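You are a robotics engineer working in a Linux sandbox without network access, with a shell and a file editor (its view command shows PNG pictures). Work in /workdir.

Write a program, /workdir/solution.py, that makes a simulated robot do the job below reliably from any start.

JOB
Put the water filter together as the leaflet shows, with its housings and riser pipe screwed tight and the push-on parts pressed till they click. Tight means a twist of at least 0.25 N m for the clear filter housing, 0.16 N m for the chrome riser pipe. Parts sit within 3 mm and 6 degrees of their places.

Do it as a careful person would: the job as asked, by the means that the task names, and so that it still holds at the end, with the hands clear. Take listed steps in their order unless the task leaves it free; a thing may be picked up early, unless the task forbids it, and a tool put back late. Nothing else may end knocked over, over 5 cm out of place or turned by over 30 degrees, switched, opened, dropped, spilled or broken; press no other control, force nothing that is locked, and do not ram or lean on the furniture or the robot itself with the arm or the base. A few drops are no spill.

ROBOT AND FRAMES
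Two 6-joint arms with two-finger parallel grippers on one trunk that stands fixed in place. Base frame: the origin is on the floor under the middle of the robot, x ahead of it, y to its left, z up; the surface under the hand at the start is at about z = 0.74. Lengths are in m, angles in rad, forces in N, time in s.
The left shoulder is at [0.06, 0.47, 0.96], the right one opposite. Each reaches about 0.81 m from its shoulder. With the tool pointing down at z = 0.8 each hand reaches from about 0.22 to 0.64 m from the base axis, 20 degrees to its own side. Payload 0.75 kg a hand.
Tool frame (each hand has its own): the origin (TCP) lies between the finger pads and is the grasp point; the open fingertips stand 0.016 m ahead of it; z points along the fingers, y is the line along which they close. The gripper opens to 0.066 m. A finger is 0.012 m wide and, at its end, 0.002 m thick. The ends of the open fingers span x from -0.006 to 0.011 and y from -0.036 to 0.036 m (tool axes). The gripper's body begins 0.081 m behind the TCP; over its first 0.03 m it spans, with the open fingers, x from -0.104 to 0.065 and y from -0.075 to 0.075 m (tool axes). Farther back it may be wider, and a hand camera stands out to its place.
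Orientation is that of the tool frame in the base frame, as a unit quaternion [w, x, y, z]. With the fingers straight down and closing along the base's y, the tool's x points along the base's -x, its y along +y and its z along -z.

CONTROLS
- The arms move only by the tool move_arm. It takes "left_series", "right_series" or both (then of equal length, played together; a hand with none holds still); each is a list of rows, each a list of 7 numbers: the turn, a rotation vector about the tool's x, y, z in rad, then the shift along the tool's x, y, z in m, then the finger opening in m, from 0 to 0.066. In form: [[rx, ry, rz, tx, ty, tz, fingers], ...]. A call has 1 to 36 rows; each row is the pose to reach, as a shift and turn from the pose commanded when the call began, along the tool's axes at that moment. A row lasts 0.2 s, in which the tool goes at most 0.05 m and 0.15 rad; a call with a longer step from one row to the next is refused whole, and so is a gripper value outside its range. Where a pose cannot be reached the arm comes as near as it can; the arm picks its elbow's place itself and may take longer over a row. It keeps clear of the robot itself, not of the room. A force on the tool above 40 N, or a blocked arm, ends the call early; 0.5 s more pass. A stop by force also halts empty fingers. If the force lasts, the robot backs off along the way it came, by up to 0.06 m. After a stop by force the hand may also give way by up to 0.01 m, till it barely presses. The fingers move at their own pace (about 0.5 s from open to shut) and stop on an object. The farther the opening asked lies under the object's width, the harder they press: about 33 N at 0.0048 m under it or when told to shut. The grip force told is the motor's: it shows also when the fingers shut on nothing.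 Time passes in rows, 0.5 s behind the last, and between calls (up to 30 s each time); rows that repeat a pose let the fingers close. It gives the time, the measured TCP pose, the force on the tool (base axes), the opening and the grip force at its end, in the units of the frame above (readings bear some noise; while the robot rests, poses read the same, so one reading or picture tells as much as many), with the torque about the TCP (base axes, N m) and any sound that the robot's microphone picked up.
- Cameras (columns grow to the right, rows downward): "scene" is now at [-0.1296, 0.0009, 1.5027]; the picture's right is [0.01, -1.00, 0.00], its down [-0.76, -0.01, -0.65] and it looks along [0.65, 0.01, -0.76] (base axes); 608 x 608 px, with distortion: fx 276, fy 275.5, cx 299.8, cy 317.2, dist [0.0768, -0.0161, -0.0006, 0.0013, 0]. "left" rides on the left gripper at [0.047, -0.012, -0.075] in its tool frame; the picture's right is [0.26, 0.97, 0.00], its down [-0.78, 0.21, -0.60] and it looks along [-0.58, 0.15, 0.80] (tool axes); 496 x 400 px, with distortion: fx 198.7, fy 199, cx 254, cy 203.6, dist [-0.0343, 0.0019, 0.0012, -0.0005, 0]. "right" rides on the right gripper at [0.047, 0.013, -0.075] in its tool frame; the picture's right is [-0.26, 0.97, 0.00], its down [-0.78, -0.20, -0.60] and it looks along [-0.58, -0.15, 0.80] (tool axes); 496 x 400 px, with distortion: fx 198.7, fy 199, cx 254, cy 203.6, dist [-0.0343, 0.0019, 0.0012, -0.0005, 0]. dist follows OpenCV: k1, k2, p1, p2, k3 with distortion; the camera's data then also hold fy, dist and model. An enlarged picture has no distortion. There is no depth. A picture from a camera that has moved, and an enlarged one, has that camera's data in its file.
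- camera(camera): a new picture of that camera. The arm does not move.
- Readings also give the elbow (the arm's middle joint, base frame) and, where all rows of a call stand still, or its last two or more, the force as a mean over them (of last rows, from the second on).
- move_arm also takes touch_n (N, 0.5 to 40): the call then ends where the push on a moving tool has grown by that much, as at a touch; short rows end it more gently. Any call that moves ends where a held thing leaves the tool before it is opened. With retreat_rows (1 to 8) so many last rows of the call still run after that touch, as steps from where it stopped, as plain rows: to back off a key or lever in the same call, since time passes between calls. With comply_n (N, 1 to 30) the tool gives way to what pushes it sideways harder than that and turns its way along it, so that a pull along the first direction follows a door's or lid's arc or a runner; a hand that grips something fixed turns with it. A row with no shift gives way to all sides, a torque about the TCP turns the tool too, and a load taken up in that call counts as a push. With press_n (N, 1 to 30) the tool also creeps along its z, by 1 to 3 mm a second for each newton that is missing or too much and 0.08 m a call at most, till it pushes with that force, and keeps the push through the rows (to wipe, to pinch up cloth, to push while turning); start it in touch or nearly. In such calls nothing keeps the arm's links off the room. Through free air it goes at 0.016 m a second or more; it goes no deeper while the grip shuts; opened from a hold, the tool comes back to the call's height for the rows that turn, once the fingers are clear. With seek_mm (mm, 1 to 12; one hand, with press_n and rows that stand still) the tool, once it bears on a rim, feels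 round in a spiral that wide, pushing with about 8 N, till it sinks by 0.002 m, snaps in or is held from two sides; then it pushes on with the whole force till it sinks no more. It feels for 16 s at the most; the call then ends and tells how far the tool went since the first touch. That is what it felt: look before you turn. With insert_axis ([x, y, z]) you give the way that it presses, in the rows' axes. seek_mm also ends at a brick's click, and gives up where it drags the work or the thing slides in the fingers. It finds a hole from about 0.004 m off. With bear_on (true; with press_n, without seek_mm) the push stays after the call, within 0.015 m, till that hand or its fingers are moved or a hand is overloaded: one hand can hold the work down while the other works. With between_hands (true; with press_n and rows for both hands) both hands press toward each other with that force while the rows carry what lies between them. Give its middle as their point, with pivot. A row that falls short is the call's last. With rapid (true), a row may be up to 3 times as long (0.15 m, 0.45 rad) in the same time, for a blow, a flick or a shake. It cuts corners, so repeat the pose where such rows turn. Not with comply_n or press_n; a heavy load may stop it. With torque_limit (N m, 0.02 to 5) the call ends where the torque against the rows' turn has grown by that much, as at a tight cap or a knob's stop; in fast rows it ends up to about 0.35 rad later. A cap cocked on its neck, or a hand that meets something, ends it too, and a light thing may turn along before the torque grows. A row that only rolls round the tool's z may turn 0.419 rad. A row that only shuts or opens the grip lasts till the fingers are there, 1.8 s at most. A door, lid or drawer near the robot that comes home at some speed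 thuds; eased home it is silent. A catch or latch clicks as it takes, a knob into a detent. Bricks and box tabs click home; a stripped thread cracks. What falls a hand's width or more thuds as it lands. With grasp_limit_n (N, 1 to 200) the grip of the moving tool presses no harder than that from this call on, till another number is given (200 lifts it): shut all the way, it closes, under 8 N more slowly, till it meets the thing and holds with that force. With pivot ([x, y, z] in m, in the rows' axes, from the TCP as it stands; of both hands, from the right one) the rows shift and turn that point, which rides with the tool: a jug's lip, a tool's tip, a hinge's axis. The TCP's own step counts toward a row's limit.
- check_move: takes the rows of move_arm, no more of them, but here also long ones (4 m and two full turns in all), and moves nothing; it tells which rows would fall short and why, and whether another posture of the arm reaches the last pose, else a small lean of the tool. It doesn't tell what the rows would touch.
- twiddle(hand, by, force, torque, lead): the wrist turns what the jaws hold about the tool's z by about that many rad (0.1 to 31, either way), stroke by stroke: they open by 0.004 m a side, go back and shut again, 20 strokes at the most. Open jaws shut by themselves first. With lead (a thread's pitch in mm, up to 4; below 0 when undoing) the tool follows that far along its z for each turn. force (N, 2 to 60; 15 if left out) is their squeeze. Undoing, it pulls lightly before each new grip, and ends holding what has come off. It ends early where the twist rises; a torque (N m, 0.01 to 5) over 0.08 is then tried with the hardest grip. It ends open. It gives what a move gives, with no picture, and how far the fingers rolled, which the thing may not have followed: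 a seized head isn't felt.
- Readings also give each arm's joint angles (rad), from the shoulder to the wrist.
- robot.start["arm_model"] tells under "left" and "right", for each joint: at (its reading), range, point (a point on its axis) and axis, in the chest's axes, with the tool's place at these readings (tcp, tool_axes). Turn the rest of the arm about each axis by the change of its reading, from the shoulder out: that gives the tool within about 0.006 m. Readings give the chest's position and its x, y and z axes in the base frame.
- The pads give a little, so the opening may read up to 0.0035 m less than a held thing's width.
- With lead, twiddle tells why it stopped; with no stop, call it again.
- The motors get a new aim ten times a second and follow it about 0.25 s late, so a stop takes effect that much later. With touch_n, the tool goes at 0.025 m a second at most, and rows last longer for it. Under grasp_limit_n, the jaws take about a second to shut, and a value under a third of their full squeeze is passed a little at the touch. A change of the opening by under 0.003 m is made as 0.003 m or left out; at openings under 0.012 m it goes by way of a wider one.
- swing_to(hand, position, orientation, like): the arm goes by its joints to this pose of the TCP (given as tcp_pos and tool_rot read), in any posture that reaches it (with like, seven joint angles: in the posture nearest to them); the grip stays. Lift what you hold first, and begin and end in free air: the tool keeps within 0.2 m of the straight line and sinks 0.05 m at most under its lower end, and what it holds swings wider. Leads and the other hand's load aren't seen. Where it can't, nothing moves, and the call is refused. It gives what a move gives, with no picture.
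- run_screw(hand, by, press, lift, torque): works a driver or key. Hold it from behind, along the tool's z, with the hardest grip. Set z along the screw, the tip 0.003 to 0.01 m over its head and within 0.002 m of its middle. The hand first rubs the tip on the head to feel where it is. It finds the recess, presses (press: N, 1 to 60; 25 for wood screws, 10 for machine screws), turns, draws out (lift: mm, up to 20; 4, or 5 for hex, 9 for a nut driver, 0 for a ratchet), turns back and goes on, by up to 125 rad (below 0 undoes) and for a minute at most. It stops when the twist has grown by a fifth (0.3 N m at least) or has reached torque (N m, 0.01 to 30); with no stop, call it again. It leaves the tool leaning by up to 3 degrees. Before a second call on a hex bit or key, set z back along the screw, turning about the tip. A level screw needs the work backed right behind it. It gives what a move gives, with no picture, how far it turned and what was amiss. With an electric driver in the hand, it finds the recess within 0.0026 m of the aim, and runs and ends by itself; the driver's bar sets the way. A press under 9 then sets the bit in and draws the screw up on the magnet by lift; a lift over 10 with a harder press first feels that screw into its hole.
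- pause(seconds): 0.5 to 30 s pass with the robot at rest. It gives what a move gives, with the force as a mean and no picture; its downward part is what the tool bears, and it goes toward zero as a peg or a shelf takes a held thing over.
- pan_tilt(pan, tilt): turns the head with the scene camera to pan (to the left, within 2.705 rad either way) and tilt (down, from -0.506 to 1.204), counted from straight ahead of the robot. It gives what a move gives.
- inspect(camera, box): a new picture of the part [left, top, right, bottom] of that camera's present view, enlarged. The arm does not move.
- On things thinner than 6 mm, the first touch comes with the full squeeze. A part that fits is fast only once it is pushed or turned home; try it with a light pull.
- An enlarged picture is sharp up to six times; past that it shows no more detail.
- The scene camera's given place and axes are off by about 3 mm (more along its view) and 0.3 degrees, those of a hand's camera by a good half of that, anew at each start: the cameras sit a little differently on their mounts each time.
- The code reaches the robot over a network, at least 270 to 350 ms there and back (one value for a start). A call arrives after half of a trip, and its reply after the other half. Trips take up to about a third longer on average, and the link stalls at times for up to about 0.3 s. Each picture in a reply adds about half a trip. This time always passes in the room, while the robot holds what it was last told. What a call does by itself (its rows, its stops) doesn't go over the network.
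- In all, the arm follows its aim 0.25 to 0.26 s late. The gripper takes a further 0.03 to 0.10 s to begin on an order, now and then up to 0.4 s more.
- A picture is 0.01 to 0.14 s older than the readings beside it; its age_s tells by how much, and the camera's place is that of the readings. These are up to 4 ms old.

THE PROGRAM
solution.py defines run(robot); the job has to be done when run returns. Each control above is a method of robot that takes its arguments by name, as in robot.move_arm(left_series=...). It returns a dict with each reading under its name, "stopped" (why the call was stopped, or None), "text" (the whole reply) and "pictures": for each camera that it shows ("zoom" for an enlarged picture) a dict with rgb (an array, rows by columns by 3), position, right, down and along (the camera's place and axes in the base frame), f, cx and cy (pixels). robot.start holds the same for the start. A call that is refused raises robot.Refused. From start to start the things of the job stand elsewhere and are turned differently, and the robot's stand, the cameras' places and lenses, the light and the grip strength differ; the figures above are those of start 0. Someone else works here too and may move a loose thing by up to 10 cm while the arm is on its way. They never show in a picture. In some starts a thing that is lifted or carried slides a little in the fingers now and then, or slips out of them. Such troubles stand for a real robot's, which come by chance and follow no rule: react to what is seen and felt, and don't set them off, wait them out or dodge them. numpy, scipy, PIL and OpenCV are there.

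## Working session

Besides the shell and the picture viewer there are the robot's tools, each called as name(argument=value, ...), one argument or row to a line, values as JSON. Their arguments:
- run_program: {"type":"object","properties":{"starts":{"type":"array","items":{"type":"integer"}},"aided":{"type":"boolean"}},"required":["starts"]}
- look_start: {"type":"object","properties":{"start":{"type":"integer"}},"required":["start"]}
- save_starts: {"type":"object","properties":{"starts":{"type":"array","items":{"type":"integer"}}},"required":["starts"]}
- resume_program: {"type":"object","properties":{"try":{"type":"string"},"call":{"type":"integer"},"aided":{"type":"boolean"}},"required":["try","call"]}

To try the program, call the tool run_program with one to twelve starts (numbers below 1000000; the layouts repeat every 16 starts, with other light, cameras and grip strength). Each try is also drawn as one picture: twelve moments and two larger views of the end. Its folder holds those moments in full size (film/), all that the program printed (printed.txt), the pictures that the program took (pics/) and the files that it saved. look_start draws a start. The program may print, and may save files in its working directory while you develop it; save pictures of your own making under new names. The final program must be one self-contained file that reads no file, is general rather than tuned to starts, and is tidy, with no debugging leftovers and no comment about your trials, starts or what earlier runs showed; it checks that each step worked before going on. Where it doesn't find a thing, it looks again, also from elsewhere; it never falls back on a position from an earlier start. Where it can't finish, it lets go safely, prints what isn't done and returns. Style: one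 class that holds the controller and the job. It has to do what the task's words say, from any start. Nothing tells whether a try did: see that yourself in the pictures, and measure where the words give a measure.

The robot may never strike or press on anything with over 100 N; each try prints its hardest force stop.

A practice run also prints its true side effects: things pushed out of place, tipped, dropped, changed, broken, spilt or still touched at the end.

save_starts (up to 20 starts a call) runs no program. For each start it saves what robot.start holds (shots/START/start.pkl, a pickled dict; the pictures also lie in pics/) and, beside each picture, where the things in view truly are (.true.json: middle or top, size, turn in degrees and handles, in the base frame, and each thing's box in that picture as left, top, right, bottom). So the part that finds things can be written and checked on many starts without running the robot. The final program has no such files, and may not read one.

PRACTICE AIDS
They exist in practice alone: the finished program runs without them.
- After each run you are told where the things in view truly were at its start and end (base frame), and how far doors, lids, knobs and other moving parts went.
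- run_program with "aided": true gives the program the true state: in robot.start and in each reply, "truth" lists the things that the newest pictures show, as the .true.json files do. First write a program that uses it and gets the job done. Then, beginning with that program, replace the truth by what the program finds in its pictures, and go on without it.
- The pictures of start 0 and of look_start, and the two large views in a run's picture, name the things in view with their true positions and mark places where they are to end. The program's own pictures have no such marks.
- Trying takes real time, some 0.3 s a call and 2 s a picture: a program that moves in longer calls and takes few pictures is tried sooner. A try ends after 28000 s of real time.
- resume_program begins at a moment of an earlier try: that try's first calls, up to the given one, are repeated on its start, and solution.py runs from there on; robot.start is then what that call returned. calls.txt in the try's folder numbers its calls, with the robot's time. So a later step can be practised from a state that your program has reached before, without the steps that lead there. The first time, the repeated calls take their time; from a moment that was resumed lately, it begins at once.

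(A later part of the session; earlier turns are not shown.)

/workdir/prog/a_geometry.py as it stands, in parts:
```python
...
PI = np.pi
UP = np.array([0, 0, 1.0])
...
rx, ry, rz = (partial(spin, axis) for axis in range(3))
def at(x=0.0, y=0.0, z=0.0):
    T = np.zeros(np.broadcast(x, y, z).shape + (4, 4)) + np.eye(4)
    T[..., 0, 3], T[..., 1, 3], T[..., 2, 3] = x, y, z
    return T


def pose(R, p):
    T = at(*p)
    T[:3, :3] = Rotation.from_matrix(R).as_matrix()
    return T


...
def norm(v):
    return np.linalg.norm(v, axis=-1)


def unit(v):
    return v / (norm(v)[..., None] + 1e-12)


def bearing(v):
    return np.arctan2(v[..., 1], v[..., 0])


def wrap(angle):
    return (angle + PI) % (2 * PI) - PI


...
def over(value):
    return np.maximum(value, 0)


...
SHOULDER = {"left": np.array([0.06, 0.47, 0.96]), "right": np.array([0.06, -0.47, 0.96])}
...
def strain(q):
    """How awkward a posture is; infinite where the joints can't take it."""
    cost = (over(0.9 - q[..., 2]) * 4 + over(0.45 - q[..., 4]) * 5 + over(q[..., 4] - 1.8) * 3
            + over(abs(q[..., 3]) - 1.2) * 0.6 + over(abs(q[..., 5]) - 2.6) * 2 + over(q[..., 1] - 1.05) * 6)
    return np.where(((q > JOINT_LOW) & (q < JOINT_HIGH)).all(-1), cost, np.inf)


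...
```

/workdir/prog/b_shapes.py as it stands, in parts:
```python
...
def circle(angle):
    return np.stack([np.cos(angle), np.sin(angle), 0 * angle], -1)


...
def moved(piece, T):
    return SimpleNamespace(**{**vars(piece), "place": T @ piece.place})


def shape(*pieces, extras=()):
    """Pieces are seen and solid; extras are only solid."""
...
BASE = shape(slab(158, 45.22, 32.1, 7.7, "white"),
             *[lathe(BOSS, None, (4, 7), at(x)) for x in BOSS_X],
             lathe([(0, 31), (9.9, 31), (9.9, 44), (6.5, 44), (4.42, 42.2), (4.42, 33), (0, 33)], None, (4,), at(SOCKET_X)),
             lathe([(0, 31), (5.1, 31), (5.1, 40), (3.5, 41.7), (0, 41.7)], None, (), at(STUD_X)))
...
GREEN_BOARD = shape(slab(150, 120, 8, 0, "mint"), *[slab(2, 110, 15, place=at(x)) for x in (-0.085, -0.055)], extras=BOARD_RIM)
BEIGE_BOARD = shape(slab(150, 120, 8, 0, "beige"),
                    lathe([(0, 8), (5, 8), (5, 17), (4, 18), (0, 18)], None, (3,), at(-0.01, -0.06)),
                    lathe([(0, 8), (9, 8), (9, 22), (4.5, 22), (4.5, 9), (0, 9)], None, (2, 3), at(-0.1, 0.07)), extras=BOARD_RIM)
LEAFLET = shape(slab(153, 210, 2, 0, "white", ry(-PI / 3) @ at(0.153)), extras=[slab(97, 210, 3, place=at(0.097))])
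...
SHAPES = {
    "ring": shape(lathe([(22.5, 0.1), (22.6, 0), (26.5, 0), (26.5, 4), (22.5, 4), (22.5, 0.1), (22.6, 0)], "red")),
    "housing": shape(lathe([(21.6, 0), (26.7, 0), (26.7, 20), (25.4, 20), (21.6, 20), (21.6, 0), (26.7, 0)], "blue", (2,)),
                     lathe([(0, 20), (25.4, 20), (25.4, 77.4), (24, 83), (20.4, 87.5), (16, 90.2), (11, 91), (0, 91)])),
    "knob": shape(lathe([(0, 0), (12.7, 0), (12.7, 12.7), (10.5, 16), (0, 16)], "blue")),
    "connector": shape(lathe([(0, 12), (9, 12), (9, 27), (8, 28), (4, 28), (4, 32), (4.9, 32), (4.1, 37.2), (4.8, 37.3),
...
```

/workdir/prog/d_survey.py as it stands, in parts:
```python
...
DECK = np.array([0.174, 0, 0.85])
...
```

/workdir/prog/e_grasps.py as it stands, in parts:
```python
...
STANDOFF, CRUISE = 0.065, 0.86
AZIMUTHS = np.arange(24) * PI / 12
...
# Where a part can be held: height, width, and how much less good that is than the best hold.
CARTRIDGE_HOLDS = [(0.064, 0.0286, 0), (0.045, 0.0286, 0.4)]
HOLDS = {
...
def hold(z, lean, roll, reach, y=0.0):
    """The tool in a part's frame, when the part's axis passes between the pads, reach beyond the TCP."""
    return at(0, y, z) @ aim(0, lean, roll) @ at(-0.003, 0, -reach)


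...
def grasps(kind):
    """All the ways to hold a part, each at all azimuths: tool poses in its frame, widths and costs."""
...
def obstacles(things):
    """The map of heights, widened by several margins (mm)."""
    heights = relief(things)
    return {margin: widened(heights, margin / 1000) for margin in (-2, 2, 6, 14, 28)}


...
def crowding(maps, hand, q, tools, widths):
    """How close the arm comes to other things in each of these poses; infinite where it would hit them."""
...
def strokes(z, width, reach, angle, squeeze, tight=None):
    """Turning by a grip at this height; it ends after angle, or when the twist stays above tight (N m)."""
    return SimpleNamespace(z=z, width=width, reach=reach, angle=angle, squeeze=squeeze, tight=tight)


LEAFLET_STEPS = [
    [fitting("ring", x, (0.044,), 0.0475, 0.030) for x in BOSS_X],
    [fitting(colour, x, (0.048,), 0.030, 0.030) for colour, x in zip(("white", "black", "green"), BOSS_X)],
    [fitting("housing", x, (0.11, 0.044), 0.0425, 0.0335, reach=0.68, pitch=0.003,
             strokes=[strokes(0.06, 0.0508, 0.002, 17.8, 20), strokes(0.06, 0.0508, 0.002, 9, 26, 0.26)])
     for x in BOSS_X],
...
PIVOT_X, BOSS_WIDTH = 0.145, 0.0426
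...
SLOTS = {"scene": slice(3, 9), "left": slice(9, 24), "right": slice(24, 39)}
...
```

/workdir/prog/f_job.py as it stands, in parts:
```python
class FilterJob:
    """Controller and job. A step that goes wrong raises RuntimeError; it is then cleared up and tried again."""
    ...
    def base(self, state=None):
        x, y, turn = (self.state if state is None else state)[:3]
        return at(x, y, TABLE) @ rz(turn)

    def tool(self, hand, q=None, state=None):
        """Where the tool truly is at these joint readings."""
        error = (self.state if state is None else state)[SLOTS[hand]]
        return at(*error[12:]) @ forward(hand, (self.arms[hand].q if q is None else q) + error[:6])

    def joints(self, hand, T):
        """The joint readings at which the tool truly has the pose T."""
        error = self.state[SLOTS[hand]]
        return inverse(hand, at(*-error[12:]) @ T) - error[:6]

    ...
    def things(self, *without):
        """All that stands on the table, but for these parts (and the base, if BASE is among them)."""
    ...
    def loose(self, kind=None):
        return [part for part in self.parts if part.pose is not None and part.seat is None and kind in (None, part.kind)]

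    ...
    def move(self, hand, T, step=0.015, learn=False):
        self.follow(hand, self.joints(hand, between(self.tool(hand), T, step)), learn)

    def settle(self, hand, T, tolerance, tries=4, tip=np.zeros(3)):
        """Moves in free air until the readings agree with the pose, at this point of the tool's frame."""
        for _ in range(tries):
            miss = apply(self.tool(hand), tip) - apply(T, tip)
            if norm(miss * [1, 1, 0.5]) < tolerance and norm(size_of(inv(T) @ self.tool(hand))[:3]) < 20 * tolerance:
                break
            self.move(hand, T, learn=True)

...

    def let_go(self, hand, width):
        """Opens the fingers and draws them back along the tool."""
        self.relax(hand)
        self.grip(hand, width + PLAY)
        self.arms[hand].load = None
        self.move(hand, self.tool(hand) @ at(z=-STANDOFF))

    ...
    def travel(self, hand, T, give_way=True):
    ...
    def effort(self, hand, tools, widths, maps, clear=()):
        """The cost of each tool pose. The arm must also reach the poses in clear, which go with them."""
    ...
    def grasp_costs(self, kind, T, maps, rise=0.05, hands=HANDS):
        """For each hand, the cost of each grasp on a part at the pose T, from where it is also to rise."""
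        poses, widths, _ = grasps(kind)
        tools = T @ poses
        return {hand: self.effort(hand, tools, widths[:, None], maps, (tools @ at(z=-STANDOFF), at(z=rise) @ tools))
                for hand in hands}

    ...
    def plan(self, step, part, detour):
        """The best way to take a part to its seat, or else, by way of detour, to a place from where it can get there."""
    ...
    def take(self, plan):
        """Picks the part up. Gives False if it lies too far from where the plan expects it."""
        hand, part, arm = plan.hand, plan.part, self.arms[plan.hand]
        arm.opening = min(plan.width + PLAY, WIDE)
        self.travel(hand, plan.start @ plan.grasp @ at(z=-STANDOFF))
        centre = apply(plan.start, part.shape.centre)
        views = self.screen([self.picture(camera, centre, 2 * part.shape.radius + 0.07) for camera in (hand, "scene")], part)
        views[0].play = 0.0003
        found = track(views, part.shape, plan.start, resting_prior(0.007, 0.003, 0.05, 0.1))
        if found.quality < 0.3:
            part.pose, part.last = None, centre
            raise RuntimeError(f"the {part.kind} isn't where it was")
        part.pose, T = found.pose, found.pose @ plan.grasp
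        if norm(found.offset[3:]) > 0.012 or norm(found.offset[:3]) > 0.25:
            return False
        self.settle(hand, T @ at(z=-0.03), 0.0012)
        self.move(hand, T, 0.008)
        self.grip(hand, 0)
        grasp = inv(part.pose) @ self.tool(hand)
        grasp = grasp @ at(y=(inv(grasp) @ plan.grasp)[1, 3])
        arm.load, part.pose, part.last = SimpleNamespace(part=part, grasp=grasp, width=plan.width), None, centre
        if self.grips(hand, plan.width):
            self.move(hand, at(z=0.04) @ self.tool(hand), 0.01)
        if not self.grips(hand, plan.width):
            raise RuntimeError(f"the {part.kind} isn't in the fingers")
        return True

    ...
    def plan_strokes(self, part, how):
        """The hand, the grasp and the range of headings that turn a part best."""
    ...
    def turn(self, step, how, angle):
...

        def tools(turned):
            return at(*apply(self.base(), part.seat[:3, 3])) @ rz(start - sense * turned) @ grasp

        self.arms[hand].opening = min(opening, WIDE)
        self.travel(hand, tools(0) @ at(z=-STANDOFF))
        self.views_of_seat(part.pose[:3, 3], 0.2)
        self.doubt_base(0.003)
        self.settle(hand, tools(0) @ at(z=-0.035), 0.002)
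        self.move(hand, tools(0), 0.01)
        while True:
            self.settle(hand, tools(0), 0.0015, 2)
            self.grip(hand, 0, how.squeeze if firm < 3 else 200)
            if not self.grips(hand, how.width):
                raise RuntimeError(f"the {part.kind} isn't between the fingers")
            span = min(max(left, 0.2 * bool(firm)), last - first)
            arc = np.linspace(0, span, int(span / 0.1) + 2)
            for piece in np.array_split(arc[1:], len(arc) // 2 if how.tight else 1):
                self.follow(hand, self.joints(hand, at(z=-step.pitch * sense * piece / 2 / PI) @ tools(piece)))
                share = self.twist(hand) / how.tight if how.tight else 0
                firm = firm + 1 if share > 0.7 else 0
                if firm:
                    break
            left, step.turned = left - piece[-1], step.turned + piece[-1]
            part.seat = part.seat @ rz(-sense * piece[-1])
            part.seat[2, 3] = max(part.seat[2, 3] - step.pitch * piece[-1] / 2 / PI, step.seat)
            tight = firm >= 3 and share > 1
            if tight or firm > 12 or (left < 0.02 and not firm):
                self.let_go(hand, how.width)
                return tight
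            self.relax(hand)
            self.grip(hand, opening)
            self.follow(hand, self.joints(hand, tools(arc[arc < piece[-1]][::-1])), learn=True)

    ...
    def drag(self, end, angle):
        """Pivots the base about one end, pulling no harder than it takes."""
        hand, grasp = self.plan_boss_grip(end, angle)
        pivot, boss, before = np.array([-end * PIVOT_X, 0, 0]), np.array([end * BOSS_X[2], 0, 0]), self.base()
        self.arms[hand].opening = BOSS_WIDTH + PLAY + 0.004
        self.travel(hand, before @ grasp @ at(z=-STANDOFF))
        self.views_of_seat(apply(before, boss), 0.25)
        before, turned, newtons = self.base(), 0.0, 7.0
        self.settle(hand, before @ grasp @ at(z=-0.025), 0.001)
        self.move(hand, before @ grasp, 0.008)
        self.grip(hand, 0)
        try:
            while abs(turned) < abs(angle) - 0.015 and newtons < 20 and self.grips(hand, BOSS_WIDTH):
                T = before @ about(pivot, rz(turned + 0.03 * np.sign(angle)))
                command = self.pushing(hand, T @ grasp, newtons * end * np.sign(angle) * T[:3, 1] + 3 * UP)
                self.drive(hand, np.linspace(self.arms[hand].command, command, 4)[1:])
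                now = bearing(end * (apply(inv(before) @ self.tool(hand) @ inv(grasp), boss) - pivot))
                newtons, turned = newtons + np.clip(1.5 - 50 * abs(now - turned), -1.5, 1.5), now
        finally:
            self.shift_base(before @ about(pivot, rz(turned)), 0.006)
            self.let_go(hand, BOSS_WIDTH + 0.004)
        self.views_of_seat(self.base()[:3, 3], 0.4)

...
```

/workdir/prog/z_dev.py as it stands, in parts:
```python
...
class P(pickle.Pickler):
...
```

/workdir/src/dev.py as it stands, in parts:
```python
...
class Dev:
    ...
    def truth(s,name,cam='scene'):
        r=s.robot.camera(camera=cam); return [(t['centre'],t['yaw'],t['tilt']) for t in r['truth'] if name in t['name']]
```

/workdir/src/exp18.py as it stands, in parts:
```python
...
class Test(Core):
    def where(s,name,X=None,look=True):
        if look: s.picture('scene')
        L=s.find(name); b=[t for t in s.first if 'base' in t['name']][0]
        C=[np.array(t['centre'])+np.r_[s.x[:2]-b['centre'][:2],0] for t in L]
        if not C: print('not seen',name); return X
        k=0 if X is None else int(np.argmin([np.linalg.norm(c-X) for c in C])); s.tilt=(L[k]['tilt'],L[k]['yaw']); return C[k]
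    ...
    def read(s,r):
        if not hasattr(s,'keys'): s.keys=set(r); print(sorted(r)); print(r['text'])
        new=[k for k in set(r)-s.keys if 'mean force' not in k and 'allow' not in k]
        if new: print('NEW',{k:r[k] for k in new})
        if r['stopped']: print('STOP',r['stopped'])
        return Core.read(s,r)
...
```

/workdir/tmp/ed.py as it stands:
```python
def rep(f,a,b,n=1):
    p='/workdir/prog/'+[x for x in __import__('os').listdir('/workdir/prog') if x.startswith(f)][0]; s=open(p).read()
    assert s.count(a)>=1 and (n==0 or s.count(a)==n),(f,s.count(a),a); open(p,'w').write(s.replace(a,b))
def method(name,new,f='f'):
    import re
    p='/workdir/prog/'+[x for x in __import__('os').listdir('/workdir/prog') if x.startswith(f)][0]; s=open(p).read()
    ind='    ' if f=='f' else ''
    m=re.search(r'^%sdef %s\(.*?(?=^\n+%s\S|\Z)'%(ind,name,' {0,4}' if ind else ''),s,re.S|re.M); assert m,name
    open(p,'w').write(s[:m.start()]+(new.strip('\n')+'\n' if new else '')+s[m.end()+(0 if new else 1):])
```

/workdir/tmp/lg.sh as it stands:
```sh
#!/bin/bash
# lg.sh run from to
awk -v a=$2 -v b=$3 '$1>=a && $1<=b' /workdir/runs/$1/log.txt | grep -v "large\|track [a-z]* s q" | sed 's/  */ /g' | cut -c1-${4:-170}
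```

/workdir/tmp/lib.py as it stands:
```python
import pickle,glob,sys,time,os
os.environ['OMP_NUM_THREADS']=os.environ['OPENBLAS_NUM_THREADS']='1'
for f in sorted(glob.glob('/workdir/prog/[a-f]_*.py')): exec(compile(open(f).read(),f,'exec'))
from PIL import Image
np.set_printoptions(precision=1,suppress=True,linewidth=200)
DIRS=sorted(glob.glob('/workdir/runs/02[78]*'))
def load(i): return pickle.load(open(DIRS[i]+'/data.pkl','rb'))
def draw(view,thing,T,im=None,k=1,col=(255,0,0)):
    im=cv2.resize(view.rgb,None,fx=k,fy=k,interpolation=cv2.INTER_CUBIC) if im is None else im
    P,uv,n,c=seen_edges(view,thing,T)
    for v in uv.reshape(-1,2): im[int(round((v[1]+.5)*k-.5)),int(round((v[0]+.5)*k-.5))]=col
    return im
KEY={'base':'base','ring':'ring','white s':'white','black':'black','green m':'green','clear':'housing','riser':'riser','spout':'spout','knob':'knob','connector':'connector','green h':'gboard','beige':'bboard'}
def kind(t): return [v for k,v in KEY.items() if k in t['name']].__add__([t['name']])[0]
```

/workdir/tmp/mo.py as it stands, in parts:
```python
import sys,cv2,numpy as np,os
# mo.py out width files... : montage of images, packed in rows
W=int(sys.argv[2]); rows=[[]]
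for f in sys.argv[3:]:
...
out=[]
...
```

View /tmp/m.png

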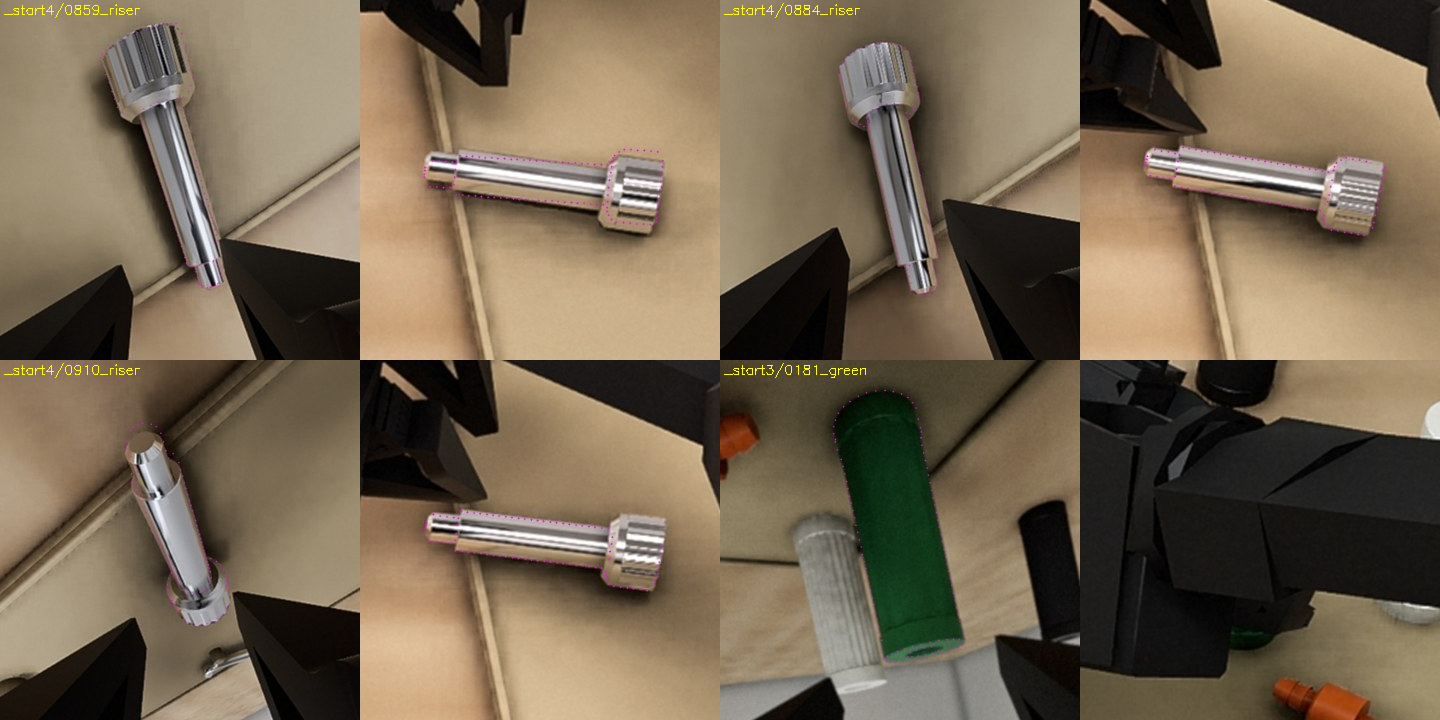

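```bash
cd /workdir; cat > tmp/lay.py <<'EOF'
import json,glob,numpy as np
S=np.array([[.06,.47],[.06,-.47]])
def d(p): return np.linalg.norm(S-p[:2],axis=1).min()
for i in range(16):
    T=json.load(open(f'data/ov{i}/truth.json')) if 0 else None
    import pickle
    D=pickle.load(open(sorted(glob.glob('runs/02[78]*'))[i]+'/data.pkl','rb')); TR=list(D['truth'])
    TR+=list({t['name']:t for v in D['views'] for t in v[2] if t['name'] not in [a['name'] for a in TR]}.values())
    g=lambda k:[t for t in TR if k in t['name']]
    b=g('base')[0]; c=np.array(b['centre'][:2]); u=np.array([np.cos(np.radians(b['yaw'])),np.sin(np.radians(b['yaw']))])
    print(i,c,b['yaw'],'seats',[round(d(c+u*x),2) for x in(-.136,-.078,.078,.138)],'gb',g('green h')[0]['centre'][:2],'bb',[t['centre'][:2] for t in g('beige')],'leaf',[t['centre'][:2] for t in g('leaf')],'cart',[round(d(np.array(t['centre'])),2) for t in g('cartridge') if 'board' not in t['name']])
EOF
python tmp/lay.py | sed 's/np.float64//g; s/[()]//g'
```

```text
0 [0.436 0.074] -168.0 seats [0.63, 0.59, 0.51, 0.49] gb [0.446, 0.353] bb [[0.445, -0.275]] leaf [[0.797, -0.041]] cart [0.49, 0.53, 0.67]
1 [ 0.467 -0.016] -135.0 seats [0.64, 0.63, 0.53, 0.47] gb [0.382, 0.31] bb [[0.399, -0.324]] leaf [[0.764, -0.065]] cart [0.49, 0.46, 0.54]
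2 [ 0.521 -0.017] -5.0 seats [0.57, 0.6, 0.7, 0.74] gb [0.488, 0.266] bb [[0.495, -0.325]] leaf [[0.835, -0.025]] cart [0.53, 0.56, 0.69]
3 [ 0.57  -0.076] 25.0 seats [0.51, 0.57, 0.72, 0.78] gb [0.548, 0.273] bb [[0.555, -0.332]] leaf [[0.892, 0.04]] cart [0.62, 0.76, 0.62]
4 [ 0.535 -0.057] -168.0 seats [0.75, 0.7, 0.56, 0.51] gb [0.468, 0.249] bb [[0.49, -0.372]] leaf [[0.855, -0.085]] cart [0.52, 0.55, 0.66]
5 [0.533 0.02 ] 172.0 seats [0.77, 0.72, 0.59, 0.55] gb [0.489, 0.27] bb [[0.476, -0.321]] leaf [[0.841, -0.057]] cart [0.74, 0.65, 0.66]
6 [0.372 0.029] -112.0 seats [0.48, 0.5, 0.51, 0.45] gb [0.367, 0.343] bb [[0.359, -0.293]] leaf [[0.728, 0.128]] cart [0.5, 0.6, 0.56]
7 [0.488 0.139] -174.0 seats [0.65, 0.6, 0.49, 0.45] gb [0.419, 0.363] bb [[0.434, -0.301]] leaf [[0.807, 0.089]] cart [0.67, 0.52, 0.62]
8 [ 0.48  -0.066] 160.0 seats [0.65, 0.62, 0.55, 0.54] gb [0.439, 0.291] bb [[0.445, -0.325]] leaf [[0.817, -0.106]] cart [0.65, 0.62, 0.62]
9 [ 0.447 -0.037] -23.0 seats [0.52, 0.56, 0.61, 0.64] gb [0.435, 0.274] bb [[0.431, -0.317]] leaf [[0.797, -0.058]] cart [0.62, 0.5, 0.62]
10 [0.462 0.039] 23.0 seats [0.53, 0.57, 0.62, 0.65] gb [0.432, 0.378] bb [[0.422, -0.311]] leaf [[0.789, 0.095]] cart [0.66, 0.58, 0.55]
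11 [0.475 0.081] -134.0 seats [0.59, 0.58, 0.57, 0.55] gb [0.438, 0.399] bb [[0.439, -0.242]] leaf [[0.751, 0.049]] cart [0.54, 0.49, 0.65]
12 [ 0.476 -0.03 ] 163.0 seats [0.68, 0.64, 0.58, 0.54] gb [0.433, 0.268] bb [[0.415, -0.31]] leaf [[0.818, 0.068]] cart [0.65, 0.53, 0.63]
13 [0.437 0.008] 147.0 seats [0.64, 0.62, 0.52, 0.47] gb [0.441, 0.289] bb [[0.437, -0.279]] leaf [[0.792, 0.151]] cart [0.7, 0.49, 0.56]
14 [ 0.441 -0.03 ] 170.0 seats [0.66, 0.63, 0.55, 0.52] gb [0.386, 0.361] bb [[0.388, -0.309]] leaf [[0.763, -0.049]] cart [0.6, 0.59, 0.49]
15 [0.454 0.082] 76.0 seats [0.55, 0.6, 0.52, 0.5] gb [0.445, 0.385] bb [[0.43, -0.23]] leaf [[0.806, 0.128]] cart [0.66, 0.51, 0.71]
```

```bash
cd /workdir; cat >> tmp/lib.py <<'EOF'
NAMED = {**SHAPES, 'BASE': BASE, 'GB': GREEN_BOARD, 'BB': BEIGE_BOARD, 'LEAF': LEAFLET}
class U_(pickle.Unpickler):
    def persistent_load(s, k): return NAMED[k]
def state(p):
    J=FilterJob.__new__(FilterJob); vars(J).update(U_(open('/workdir/runs/'+p,'rb')).load()); J.robot=SimpleNamespace(Refused=KeyError)
    for new, old in zip(sum(LEAFLET_STEPS, []), sum(J.steps, [])): vars(old).update(vars(new))
    J.assembly = shape(*BASE.pieces, *[moved(piece, part.seat) for part in J.built_in for piece in part.shape.pieces]); return J
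def desc(G): return 'l%.1f%s'%(np.arccos(np.clip(-G[2,2],-1,1)),'u' if G[2,0]>0 else 'd')
EOF
ls runs/040_start3/st runs/040_start5/st | tr '\n' ' '; cat > tmp/q1.py <<'EOF'
exec(open('/workdir/tmp/lib.py').read())
np.set_printoptions(precision=2)
J=state('040_start3/st/'+sorted(os.listdir('runs/040_start3/st'))[-1])
p=J.loose('black')[0]; print(p.pose[:3,3],J.state[SLOTS['right']])
maps=obstacles(J.things(p)); poses,w,c=grasps('black'); tools=p.pose@poses; h='right'
q=J.joints(h,tools); s0=strain(q); s1=strain(J.joints(h,tools@at(z=-STANDOFF))); s2=strain(J.joints(h,at(z=.05)@tools))
e=J.effort(h,tools,w[:,None],maps); e2=J.grasp_costs('black',p.pose,maps)[h]
for k in np.argsort(s0.ravel())[:400:14]:
    a,b=np.unravel_index(k,s0.shape); print(desc(tools[a,b]),'az%.2f'%wrap(bearing(tools[a,b,:3,2])-bearing(p.pose[:3,3]-SHOULDER[h])),q[a,b],'%.1f %.1f %.1f %.1f %.1f'%(s0[a,b],s1[a,b],s2[a,b],e[a,b],e2[a,b]))
print(e2.min())
EOF
python tmp/q1.py
```

```text
runs/040_start3/st: 0068.pkl 0093.pkl 0123.pkl 0152.pkl 0178.pkl 0202.pkl 0230.pkl 0263.pkl 0274.pkl 0283.pkl 0292.pkl 0301.pkl  runs/040_start5/st: 0075.pkl 0091.pkl 0106.pkl 0121.pkl 0136.pkl 0146.pkl [ 0.81 -0.38  0.74] [ 0.02  0.   -0.   -0.09  0.02  0.04  0.   -0.    0.   -0.   -0.    0.    0.    0.   -0.  ]
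l1.0u az0.15 [0.04 1.15 0.81 0.84 0.23 2.27] 2.0 inf 1.1 2.9 inf
l1.0d az-0.11 [ 0.12  1.19  0.72 -0.38  0.24  0.5 ] 2.6 inf 1.6 2.8 inf
l1.4u az2.76 [0.01  nan  nan  nan  nan  nan] inf inf inf inf inf
l1.4u az-1.95 [0.31  nan  nan  nan  nan  nan] inf inf inf inf inf
l0.0d az0.80 [0.09  nan  nan  nan  nan  nan] inf inf inf inf inf
l0.0u az0.80 [0.09  nan  nan  nan  nan  nan] inf inf inf inf inf
l0.0d az0.80 [0.09  nan  nan  nan  nan  nan] inf inf inf inf inf
l0.0u az0.80 [0.09  nan  nan  nan  nan  nan] inf inf inf inf inf
l0.0d az0.80 [0.08  nan  nan  nan  nan  nan] inf inf inf inf inf
l0.0d az0.80 [0.09  nan  nan  nan  nan  nan] inf inf inf inf inf
l0.0u az0.80 [0.08  nan  nan  nan  nan  nan] inf inf inf inf inf
l0.2d az0.16 [0.08  nan  nan  nan  nan  nan] inf inf inf inf inf
l0.0u az0.80 [0.09  nan  nan  nan  nan  nan] inf inf inf inf inf
l0.2d az-0.87 [0.13  nan  nan  nan  nan  nan] inf inf inf inf inf
l0.2d az0.67 [0.05  nan  nan  nan  nan  nan] inf inf inf inf inf
l0.2u az0.16 [0.08  nan  nan  nan  nan  nan] inf inf inf inf inf
l0.2d az-0.35 [0.11  nan  nan  nan  nan  nan] inf inf inf inf inf
l0.2d az1.18 [0.04  nan  nan  nan  nan  nan] inf inf inf inf inf
l0.2u az0.67 [0.05  nan  nan  nan  nan  nan] inf inf inf inf inf
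l0.2u az2.21 [0.04  nan  nan  nan  nan  nan] inf inf inf inf inf
l0.2u az-0.35 [0.11  nan  nan  nan  nan  nan] inf inf inf inf inf
l0.2u az1.18 [0.03  nan  nan  nan  nan  nan] inf inf inf inf inf
l0.4d az0.67 [0.02  nan  nan  nan  nan  nan] inf inf inf inf inf
l0.4d az2.23 [0.01  nan  nan  nan  nan  nan] inf inf inf inf inf
l0.4d az1.71 [-0.01   nan   nan   nan   nan   nan] inf inf inf inf inf
l0.4d az1.19 [-0.02   nan   nan   nan   nan   nan] inf inf inf inf inf
l0.4d az2.75 [0.05  nan  nan  nan  nan  nan] inf inf inf inf inf
l0.4u az2.23 [0.01  nan  nan  nan  nan  nan] inf inf inf inf inf
l0.4u az1.71 [-0.02   nan   nan   nan   nan   nan] inf inf inf inf inf
inf
```

```bash
cd /workdir; python - <<'EOF'
import pickle,glob
S=pickle.load(open(sorted(glob.glob('/workdir/shots/*/start.pkl'))[0],'rb'))
m=S['arm_model']['left']; print([j['range'] for j in (m['joints'] if 'joints' in m else m)])
EOF
grep -n "STANDOFF" prog/f_job.py
```

```text
144:        self.move(hand, self.tool(hand) @ at(z=-STANDOFF))
383:        return {hand: self.effort(hand, tools, widths[:, None], maps, (tools @ at(z=-STANDOFF), at(z=rise) @ tools))
448:        self.travel(hand, plan.start @ plan.grasp @ at(z=-STANDOFF))
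551:            cost = self.effort(hand, tools, width, maps, (tools @ at(z=-STANDOFF),)) + 2 * lean
557:        self.travel(hand, T @ at(z=-STANDOFF))
571:        self.move(hand, self.tool(hand) @ at(z=-STANDOFF))
583:            costs = self.effort(hand, tools, how.width, maps, (tools @ at(z=-STANDOFF),))
607:        self.travel(hand, tools(0) @ at(z=-STANDOFF))
730:            cost = (self.effort(hand, tools, BOSS_WIDTH, maps, (tools @ at(z=-STANDOFF),))
743:        self.travel(hand, before @ grasp @ at(z=-STANDOFF))
822:            cost = self.effort(hand, tools, load.width, maps, (tools @ at(z=-STANDOFF),)) + (span > 0) + 20 * (1 - likely)Traceback (most recent call last):
  File "<stdin>", line 3, in <module>
TypeError: string indices must be integers, not 'str'
```

```bash
cd /workdir; python - <<'EOF'
import pickle,glob
S=pickle.load(open(sorted(glob.glob('/workdir/shots/*/start.pkl'))[0],'rb'))
print(str(S['arm_model']['left'])[:900])
EOF
```

```text
{'at': [0.699, 0.08988, 0.0, 1.57254, -0.00087, 1.49453, 0.69586], 'range': [[-3.05433, 3.05433], [-1.81514, 1.22173], [0.0, 0.0], [0.03491, 3.10669], [-3.05433, 3.05433], [-1.8326, 2.19911], [-3.05433, 3.05433]], 'point': [[0.06, 0.47, -0.048], [0.06, 0.47, 0.0], [0.06, 0.47, 0.0], [0.126, 0.4145, 0.2934], [0.2785, 0.2864, 0.2751], [0.3547, 0.2223, 0.266], [0.3535, 0.2234, 0.1613]], 'axis': [[0.0, 0.0, -1.0], [0.6434, 0.7655, 0.0], [0.0, 0.0, 0.0], [0.6434, 0.7655, 0.0], [-0.7623, 0.6407, 0.0915], [0.6435, 0.7655, 0.0008], [0.0112, -0.0105, 0.9999]], 'slides': [False, False, False, False, False, False, False], 'tcp': [0.3525, 0.2244, 0.0663], 'tool_axes': [[-0.9999, 0.0022, 0.0105], [0.0023, 0.9999, 0.0105], [-0.0105, 0.0105, -0.9999]]}
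```

```bash
cd /workdir; cat > tmp/p1.py <<'EOF'
exec(open('tmp/ed.py').read())
rep('f','''        self.move(hand, self.tool(hand) @ at(z=-STANDOFF))''','''        self.move(hand, self.backed(hand, self.tool(hand)))''',2)
rep('f','"""Opens the fingers and draws them back along the tool."""','"""Opens the fingers and draws them back."""')
rep('f','''    def let_go(self''','''    def backed(self, hand, tools, distance=STANDOFF):
        """Tool poses drawn back along the tool, or rather upward where that would straighten the wrist."""
        straight = ~(self.joints(hand, tools @ at(z=-STANDOFF))[..., 4:5] > 0.3)
        return at(*np.moveaxis(distance * unit(3 * straight * UP - tools[..., :3, 2]), -1, 0)) @ tools

    def let_go(self''')
method('effort','''
    def effort(self, hand, tools, widths, maps, rise=0.0):
        """The cost of each tool pose, from which the arm must also be able to draw back, and to rise by so much."""
        q = self.joints(hand, tools)
        lean = np.arccos(np.clip(-tools[..., 2, 2], -1, 1))
        off_deck = (tools[..., 0, 3] > DECK[0] + 0.06) | (tools[..., 2, 3] > 0.9)
        cost = np.where((lean < 1.42) & off_deck, strain(q) + 2 * over(lean - 0.9), np.inf)
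        for T in self.arms[hand].unlucky:
            cost += 1.2 * ((norm((tools - T)[..., :3, 3]) < 0.09) & (norm((tools - T)[..., :3, :3]).max(-1) < 0.35))
        fine = cost < 8
        for others in [self.backed(hand, tools[fine])] + [at(z=rise) @ tools[fine]] * (rise > 0):
            cost[fine] += 0.3 * strain(self.joints(hand, others))
        fine = cost < 8
        cost[fine] += crowding(maps, hand, q[fine], tools[fine], np.broadcast_to(widths, cost.shape)[fine])
        return np.where(fine, cost, np.inf)
''')
rep('f','''        return {hand: self.effort(hand, tools, widths[:, None], maps, (tools @ at(z=-STANDOFF), at(z=rise) @ tools))
                for hand in hands}''','''        return {hand: self.effort(hand, T @ poses, widths[:, None], maps, rise) for hand in hands}''')
rep('f','''        tools = T @ poses
''','')
rep('f',', maps, (tools @ at(z=-STANDOFF),))',', maps)',0)
rep('f','self.travel(hand, plan.start @ plan.grasp @ at(z=-STANDOFF))','self.travel(hand, self.backed(hand, plan.start @ plan.grasp))')
rep('f','self.settle(hand, T @ at(z=-0.03), 0.0012)','self.settle(hand, self.backed(hand, T, 0.03), 0.0012)')
rep('f','self.travel(hand, T @ at(z=-STANDOFF))','self.travel(hand, self.backed(hand, T))')
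rep('f','self.travel(hand, tools(0) @ at(z=-STANDOFF))','self.travel(hand, self.backed(hand, tools(0)))')
rep('f','self.settle(hand, tools(0) @ at(z=-0.035), 0.002)','self.settle(hand, self.backed(hand, tools(0), 0.035), 0.002)')
rep('f','self.travel(hand, before @ grasp @ at(z=-STANDOFF))','self.travel(hand, self.backed(hand, before @ grasp))')
rep('f','self.settle(hand, before @ grasp @ at(z=-0.025), 0.001)','self.settle(hand, self.backed(hand, before @ grasp, 0.025), 0.001)')
rep('e','CARTRIDGE_HOLDS = [(0.064, 0.0286, 0), (0.045, 0.0286, 0.4)]','CARTRIDGE_HOLDS = [(0.064, 0.0286, 0), (0.045, 0.0286, 0.4), (0.072, 0.0286, 0.8)]')
rep('f','firm >= 3 and share > 1','firm >= 4 and share > 1')
rep('f','if firm < 3 else 200','if firm < 4 else 200')
EOF
python tmp/p1.py; cat > tmp/q2.py <<'EOF'
exec(open('/workdir/tmp/lib.py').read())
J=state('040_start0/st/'+sorted(os.listdir('runs/040_start0/st'))[-1]); J.props=[]; J.state[3:]=0
steps=sum(J.steps,[]); parts={id(s):s.part for s in steps}; allp=list(J.parts)
import builtins
HANDS=('right',)
def setup(k,r,phi):
    J.parts=[s.part for s in steps[:k+1] if s.part]
    st=steps[k]; p=SHOULDER['right']+r*circle(np.array(.6)); yaw=.6+phi+(PI if st.x<0 else 0)
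    c=p-st.x*circle(np.array(yaw)); J.state[:3]=c[0],c[1],yaw; J.things(); return st
def strokes_len(st,how):
    try: h,g,a,b=J.plan_strokes(st.part,how); return '%.1f'%(b-a)
    except RuntimeError: return ' - '
def seatc(st,lo):
    maps=obstacles(J.things(st.part)); c=J.grasp_costs(st.kind,J.base()@at(st.x,0,st.rest-.003),maps,.03,HANDS)['right']; P,w,k=grasps(st.kind)
    lean=np.arccos(np.clip(-P[:,0,2,2],-1,1)); c=(c+k)[lean>lo].min(); return '%.1f'%c if c<10 else ' - '
RS=np.arange(.54,.74,.02); print('        ',*['%.2f'%r for r in RS][::1])
for name,k,f in (('nut',10,lambda s:strokes_len(s,s.strokes[1])),('pipe',10,lambda s:strokes_len(s,s.strokes[0])),('conn',9,lambda s:seatc(s,.7)),('riser',10,lambda s:seatc(s,.7)),('spout',11,lambda s:seatc(s,.7)),('house',8,lambda s:strokes_len(s,s.strokes[0]))):
    for phi in (0,.4,.8,1.2,1.6,2.4): print('%5s %.1f'%(name,phi),*[' '+f(setup(k,r,phi)) for r in RS],flush=True)
EOF
python tmp/q2.py
```

```text
         0.54 0.56 0.58 0.60 0.62 0.64 0.66 0.68 0.70 0.72
  nut 0.0   -    -    -    -    -    -    -    -    -    - 
  nut 0.4  0.3   -    -    -    -    -    -    -    -    - 
  nut 0.8  0.5  0.5  0.3  0.3  0.3   -    -    -    -    - 
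  nut 1.2  0.7  0.5  0.7  0.7  0.5  0.3  0.3  0.3   -    - 
  nut 1.6  1.0  1.0  0.7  0.7  0.5  0.5  0.5  0.5  0.3  0.3
  nut 2.4  1.0  1.0  0.7  0.7  0.7  0.7  0.5  0.5  0.5  0.3
 pipe 0.0  1.0  1.0  1.0  0.7  0.7  0.5  0.5   -    -    - 
 pipe 0.4  1.0  1.0  1.0  1.0  0.7  0.7  0.5   -    -    - 
 pipe 0.8  1.4  1.0  1.0  0.7  0.5  0.3  0.3   -    -    - 
 pipe 1.2  1.4  1.4  0.7  0.7  0.7  0.5  0.5  0.3  0.3  0.3
 pipe 1.6  1.4  1.4  1.0  1.0  1.0  0.7  0.5  0.5  0.5  0.5
 pipe 2.4  1.4  1.0  1.0  1.0  1.0  1.0  1.0  0.7  1.0  0.7
 conn 0.0  4.2   -    -    -    -    -    -    -    -    - 
 conn 0.4  1.5  1.7  3.0  3.2  5.1   -    -    -    -    - 
 conn 0.8  1.2  1.3  1.3  1.5  1.5  2.2  3.9  4.3   -    - 
 conn 1.2  1.1  1.1  1.1  1.3  1.5  1.5  1.6  1.6  2.1  4.3
 conn 1.6  1.1  1.1  1.1  1.1  1.1  1.3  1.3  1.6  1.6  2.4
 conn 2.4  1.1  1.1  1.1  1.1  1.1  1.2  1.2  1.2  1.2  1.6
riser 0.0  1.0  2.0  1.7  2.6   -    -    -    -    -    - 
riser 0.4  0.7  0.7  0.9  1.0  1.6  2.2  3.0  4.8   -    - 
riser 0.8  0.4  0.5  0.5  0.7  0.7  1.0  1.0  1.3  3.0  3.3
riser 1.2  0.3  0.3  0.3  0.3  0.7  0.7  0.7  0.7  1.0  1.3
riser 1.6  0.3  0.3  0.3  0.3  0.3  0.3  0.3  0.7  0.8  1.1
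riser 2.4  0.3  0.3  0.3  0.3  0.3  0.3  0.3  0.3  0.5  0.7
spout 0.0  0.5  0.4  0.5  0.6  0.5  0.5  0.6  1.6  2.0  2.3
spout 0.4  0.6  0.6  0.4  0.6  0.5  0.4  0.5  0.5  0.5  1.5
spout 0.8  0.5  0.5  0.4  0.5  0.5  0.4  0.5  0.4  0.4  0.9
spout 1.2  0.6  0.6  0.5  0.5  0.4  0.4  0.4  0.4  0.4  0.7
spout 1.6  0.4  0.4  0.4  0.4  0.4  0.4  0.4  0.4  0.4  0.9
spout 2.4  0.4  0.4  0.4  0.4  0.4  0.4  0.4  0.4  0.4  0.9
house 0.0  1.8  1.8  1.4  1.4  1.4  1.0  0.7   -    -    - 
house 0.4  1.8  1.8  1.4  1.0  1.0  0.7  0.7   -    -    - 
house 0.8  1.8  1.8  1.0  0.7  0.7  0.7  0.5  0.3   -    - 
house 1.2  1.8  1.4  1.0  0.5  0.7  0.5  0.5  0.3  0.3  0.3
house 1.6  1.0  1.0  1.0  0.7  0.7  0.7  0.7  0.5  0.5  0.3
house 2.4  1.0  1.4  1.0  1.0  1.0  1.0  1.0  1.0  1.0  0.7
```

```bash
cd /workdir; cat > tmp/q3.py <<'EOF'
exec(open('/workdir/tmp/lib.py').read())
J=state('040_start0/st/'+sorted(os.listdir('runs/040_start0/st'))[-1]); J.props=[]; J.state[3:]=0; J.parts=[]
HANDS=('right',); maps=obstacles([])
RS=np.arange(.64,.79,.015); print('    ',*['%9.3f'%r for r in RS])
for phi in (0,.4,.8,1.2,1.6,2.4):
    o=[]
    for r in RS:
        p=SHOULDER['right']+r*circle(np.array(.6)); yaw=.6+phi; c=p-.078*circle(np.array(yaw)); J.state[:3]=c[0],c[1],yaw
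        best=(np.inf,'')
        for lean,roll in product((.4,.6,.7,.8,.9,1,1.1),(0,PI)):
            g=at(.078)@rz(AZIMUTHS)@hold(.0395,lean,roll,.0104); cost=J.effort('right',J.base()@g,BOSS_WIDTH,maps)
            best=min(best,(cost.min(),desc(g[0])))
        o.append('%4.1f%s'%best if best[0]<99 else '    -    ')
    print('%.1f '%phi,*o)
EOF
python tmp/q3.py; tmp/lg.sh 040_start2 60 100; tmp/lg.sh 040_start3 66 94; sed -n 72,110p runs/040_start2/calls.txt | awk '{printf "%s ", $2}'
```

```text
         0.640     0.655     0.670     0.685     0.700     0.715     0.730     0.745     0.760     0.775     0.790
0.0   0.0l0.4d  0.0l0.6d  0.0l0.6d  0.0l0.6d  0.1l0.7u  0.4l0.8u  1.3l0.9d  2.3l0.9d     -         -         -    
0.4   0.0l0.4d  0.0l0.6d  0.0l0.6d  0.0l0.7d  0.0l0.9d  0.4l0.9d  1.2l1.0d  2.7l1.0d     -         -         -    
0.8   0.0l0.4d  0.0l0.6d  0.0l0.6d  0.0l0.6d  0.0l0.7u  0.4l0.8u  1.3l0.9d  2.3l0.9d     -         -         -    
1.2   0.0l0.4d  0.0l0.6d  0.0l0.6d  0.0l0.7d  0.0l0.8u  0.3l0.9d  1.2l1.0d  2.7l1.0d     -         -         -    
1.6   0.0l0.4d  0.0l0.6d  0.0l0.6d  0.0l0.6d  0.0l0.7u  0.4l0.8u  1.2l0.9d  2.3l0.9d     -         -         -    
2.4   0.0l0.4d  0.0l0.6d  0.0l0.6d  0.0l0.6d  0.1l0.7u  0.5l0.8u  1.2l0.9d  2.3l0.9d     -         -         -    
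 60 112.3 locate housing sl 1.67 d=[-0.2 -0.9 1.3] tilt 0/0
 61 112.3 locate knob sr 2.62 d=[-0.4 -0.1 0.7] tilt 0/0
 62 112.3 locate connector sr 2.42 d=[-0.4 -0.1 0. ] tilt 89/90
 64 117.9 locate green sr 2.02 d=[ 0.3 0.1 -0.5] tilt 0/0
 66 120.9 locate black sr 2.19 d=[ 0.6 -0.5 -1. ] tilt 0/0
 67 120.9 locate white sr 1.97 d=[ 0.9 -0.5 -0.7] tilt 0/0
 69 125.3 locate riser sr 1.10 d=[-196.5 92.9 25.6] tilt 0/96
 70 125.3 locate riser sr 1.23 d=[-1.2 -1.8 -1.1] tilt 97/96
 71 125.3 locate riser sr 1.10 d=[-193. 91.5 23.8] tilt 0/96
 72 125.3 locate riser sr 1.23 d=[-0.8 -1.7 -1. ] tilt 97/96
 73 125.3 locate spout sr 1.19 d=[ 9.9 -6.2 0.2] tilt 91/90
 74 125.3 locate spout sr 1.15 d=[ 8.7 -6.1 1.9] tilt 90/90
 77 134.3 locate spout ls 0.00 
 78 134.3 locate spout ls 1.17 d=[-147.6 174.1 -7.4] tilt 89/90
 79 134.3 locate spout ls 0.00 
 82 140.1 locate spout ls 1.42 d=[764.1 579.2 -5.9] tilt 88/90
 83 140.1 locate spout ls 1.69 d=[1983.1 404.1 -3.7] tilt 91/90
 83 140.1 === ADVANCE ring cpu 23 ([0.521, -0.017, 0.764], -5.0)
 83 140.1 drag 1 -0.3
 93 159.5 grip 0.0412 29.5
 66 119.4 locate spout sr 1.45 d=[-1.5 0.3 0.5] tilt 92/90
 67 119.4 locate spout sr 1.51 d=[-2.2 -0.4 0.1] tilt 91/90
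 68 119.4 locate spout sr 1.48 d=[-0.5 0.4 -0.2] tilt 89/90
 68 119.4 === ADVANCE ring cpu 19 ([0.57, -0.076, 0.764], 25.0)
 68 119.4 drag 1 0.48
 77 138.3 grip 0.0414 33.2
 93 158.7 sight scene True q0.61 n204 off [ 1.9 0.2 -34.9 -0.6 3.2 0.4]
 93 158.7 sight left True q0.29 n194 off [ 0.6 -0.6 0.5 2.4 0.8 0.5]
 93 158.7 === ADVANCE ring cpu 20 ([0.524, -0.018, 0.764], 52.0)
 93 158.7 PLAN ring -0.078 left 1.8 lean0.6d az0.5 z18 spin 4.19 0.4s
 93 158.7 take 
128.2 129.1 130.4 134.3 134.6 135.2 135.9 137.2 140.1 140.5 141.0 142.4 148.9 149.2 149.7 150.3 152.3 153.6 154.9 156.1 157.8 159.5 161.0 162.4 163.9 165.3 166.8 168.2 169.7 171.2 172.6 174.1 175.6 176.8 178.1 179.9 180.3 180.8 181.3 
```

```bash
cd /workdir; python tmp/mo.py /tmp/m.png 1440 runs/040_start2/ov/00{69,70,73,74,78,82}_loc*.jpg; grep "locate spout" runs/040_start[0-9]/log.txt | awk '$1<200' | sed 's/runs.040_start//; s/.log.txt//; s/  */ /g; s/locate spout//' | awk -F: '{if($1!=p) printf "\n%s:",$1; p=$1; split($2,a," "); printf " | %s", substr($2,index($2,a[3]))}' | cut -c1-330
```

```text
(no output)
```

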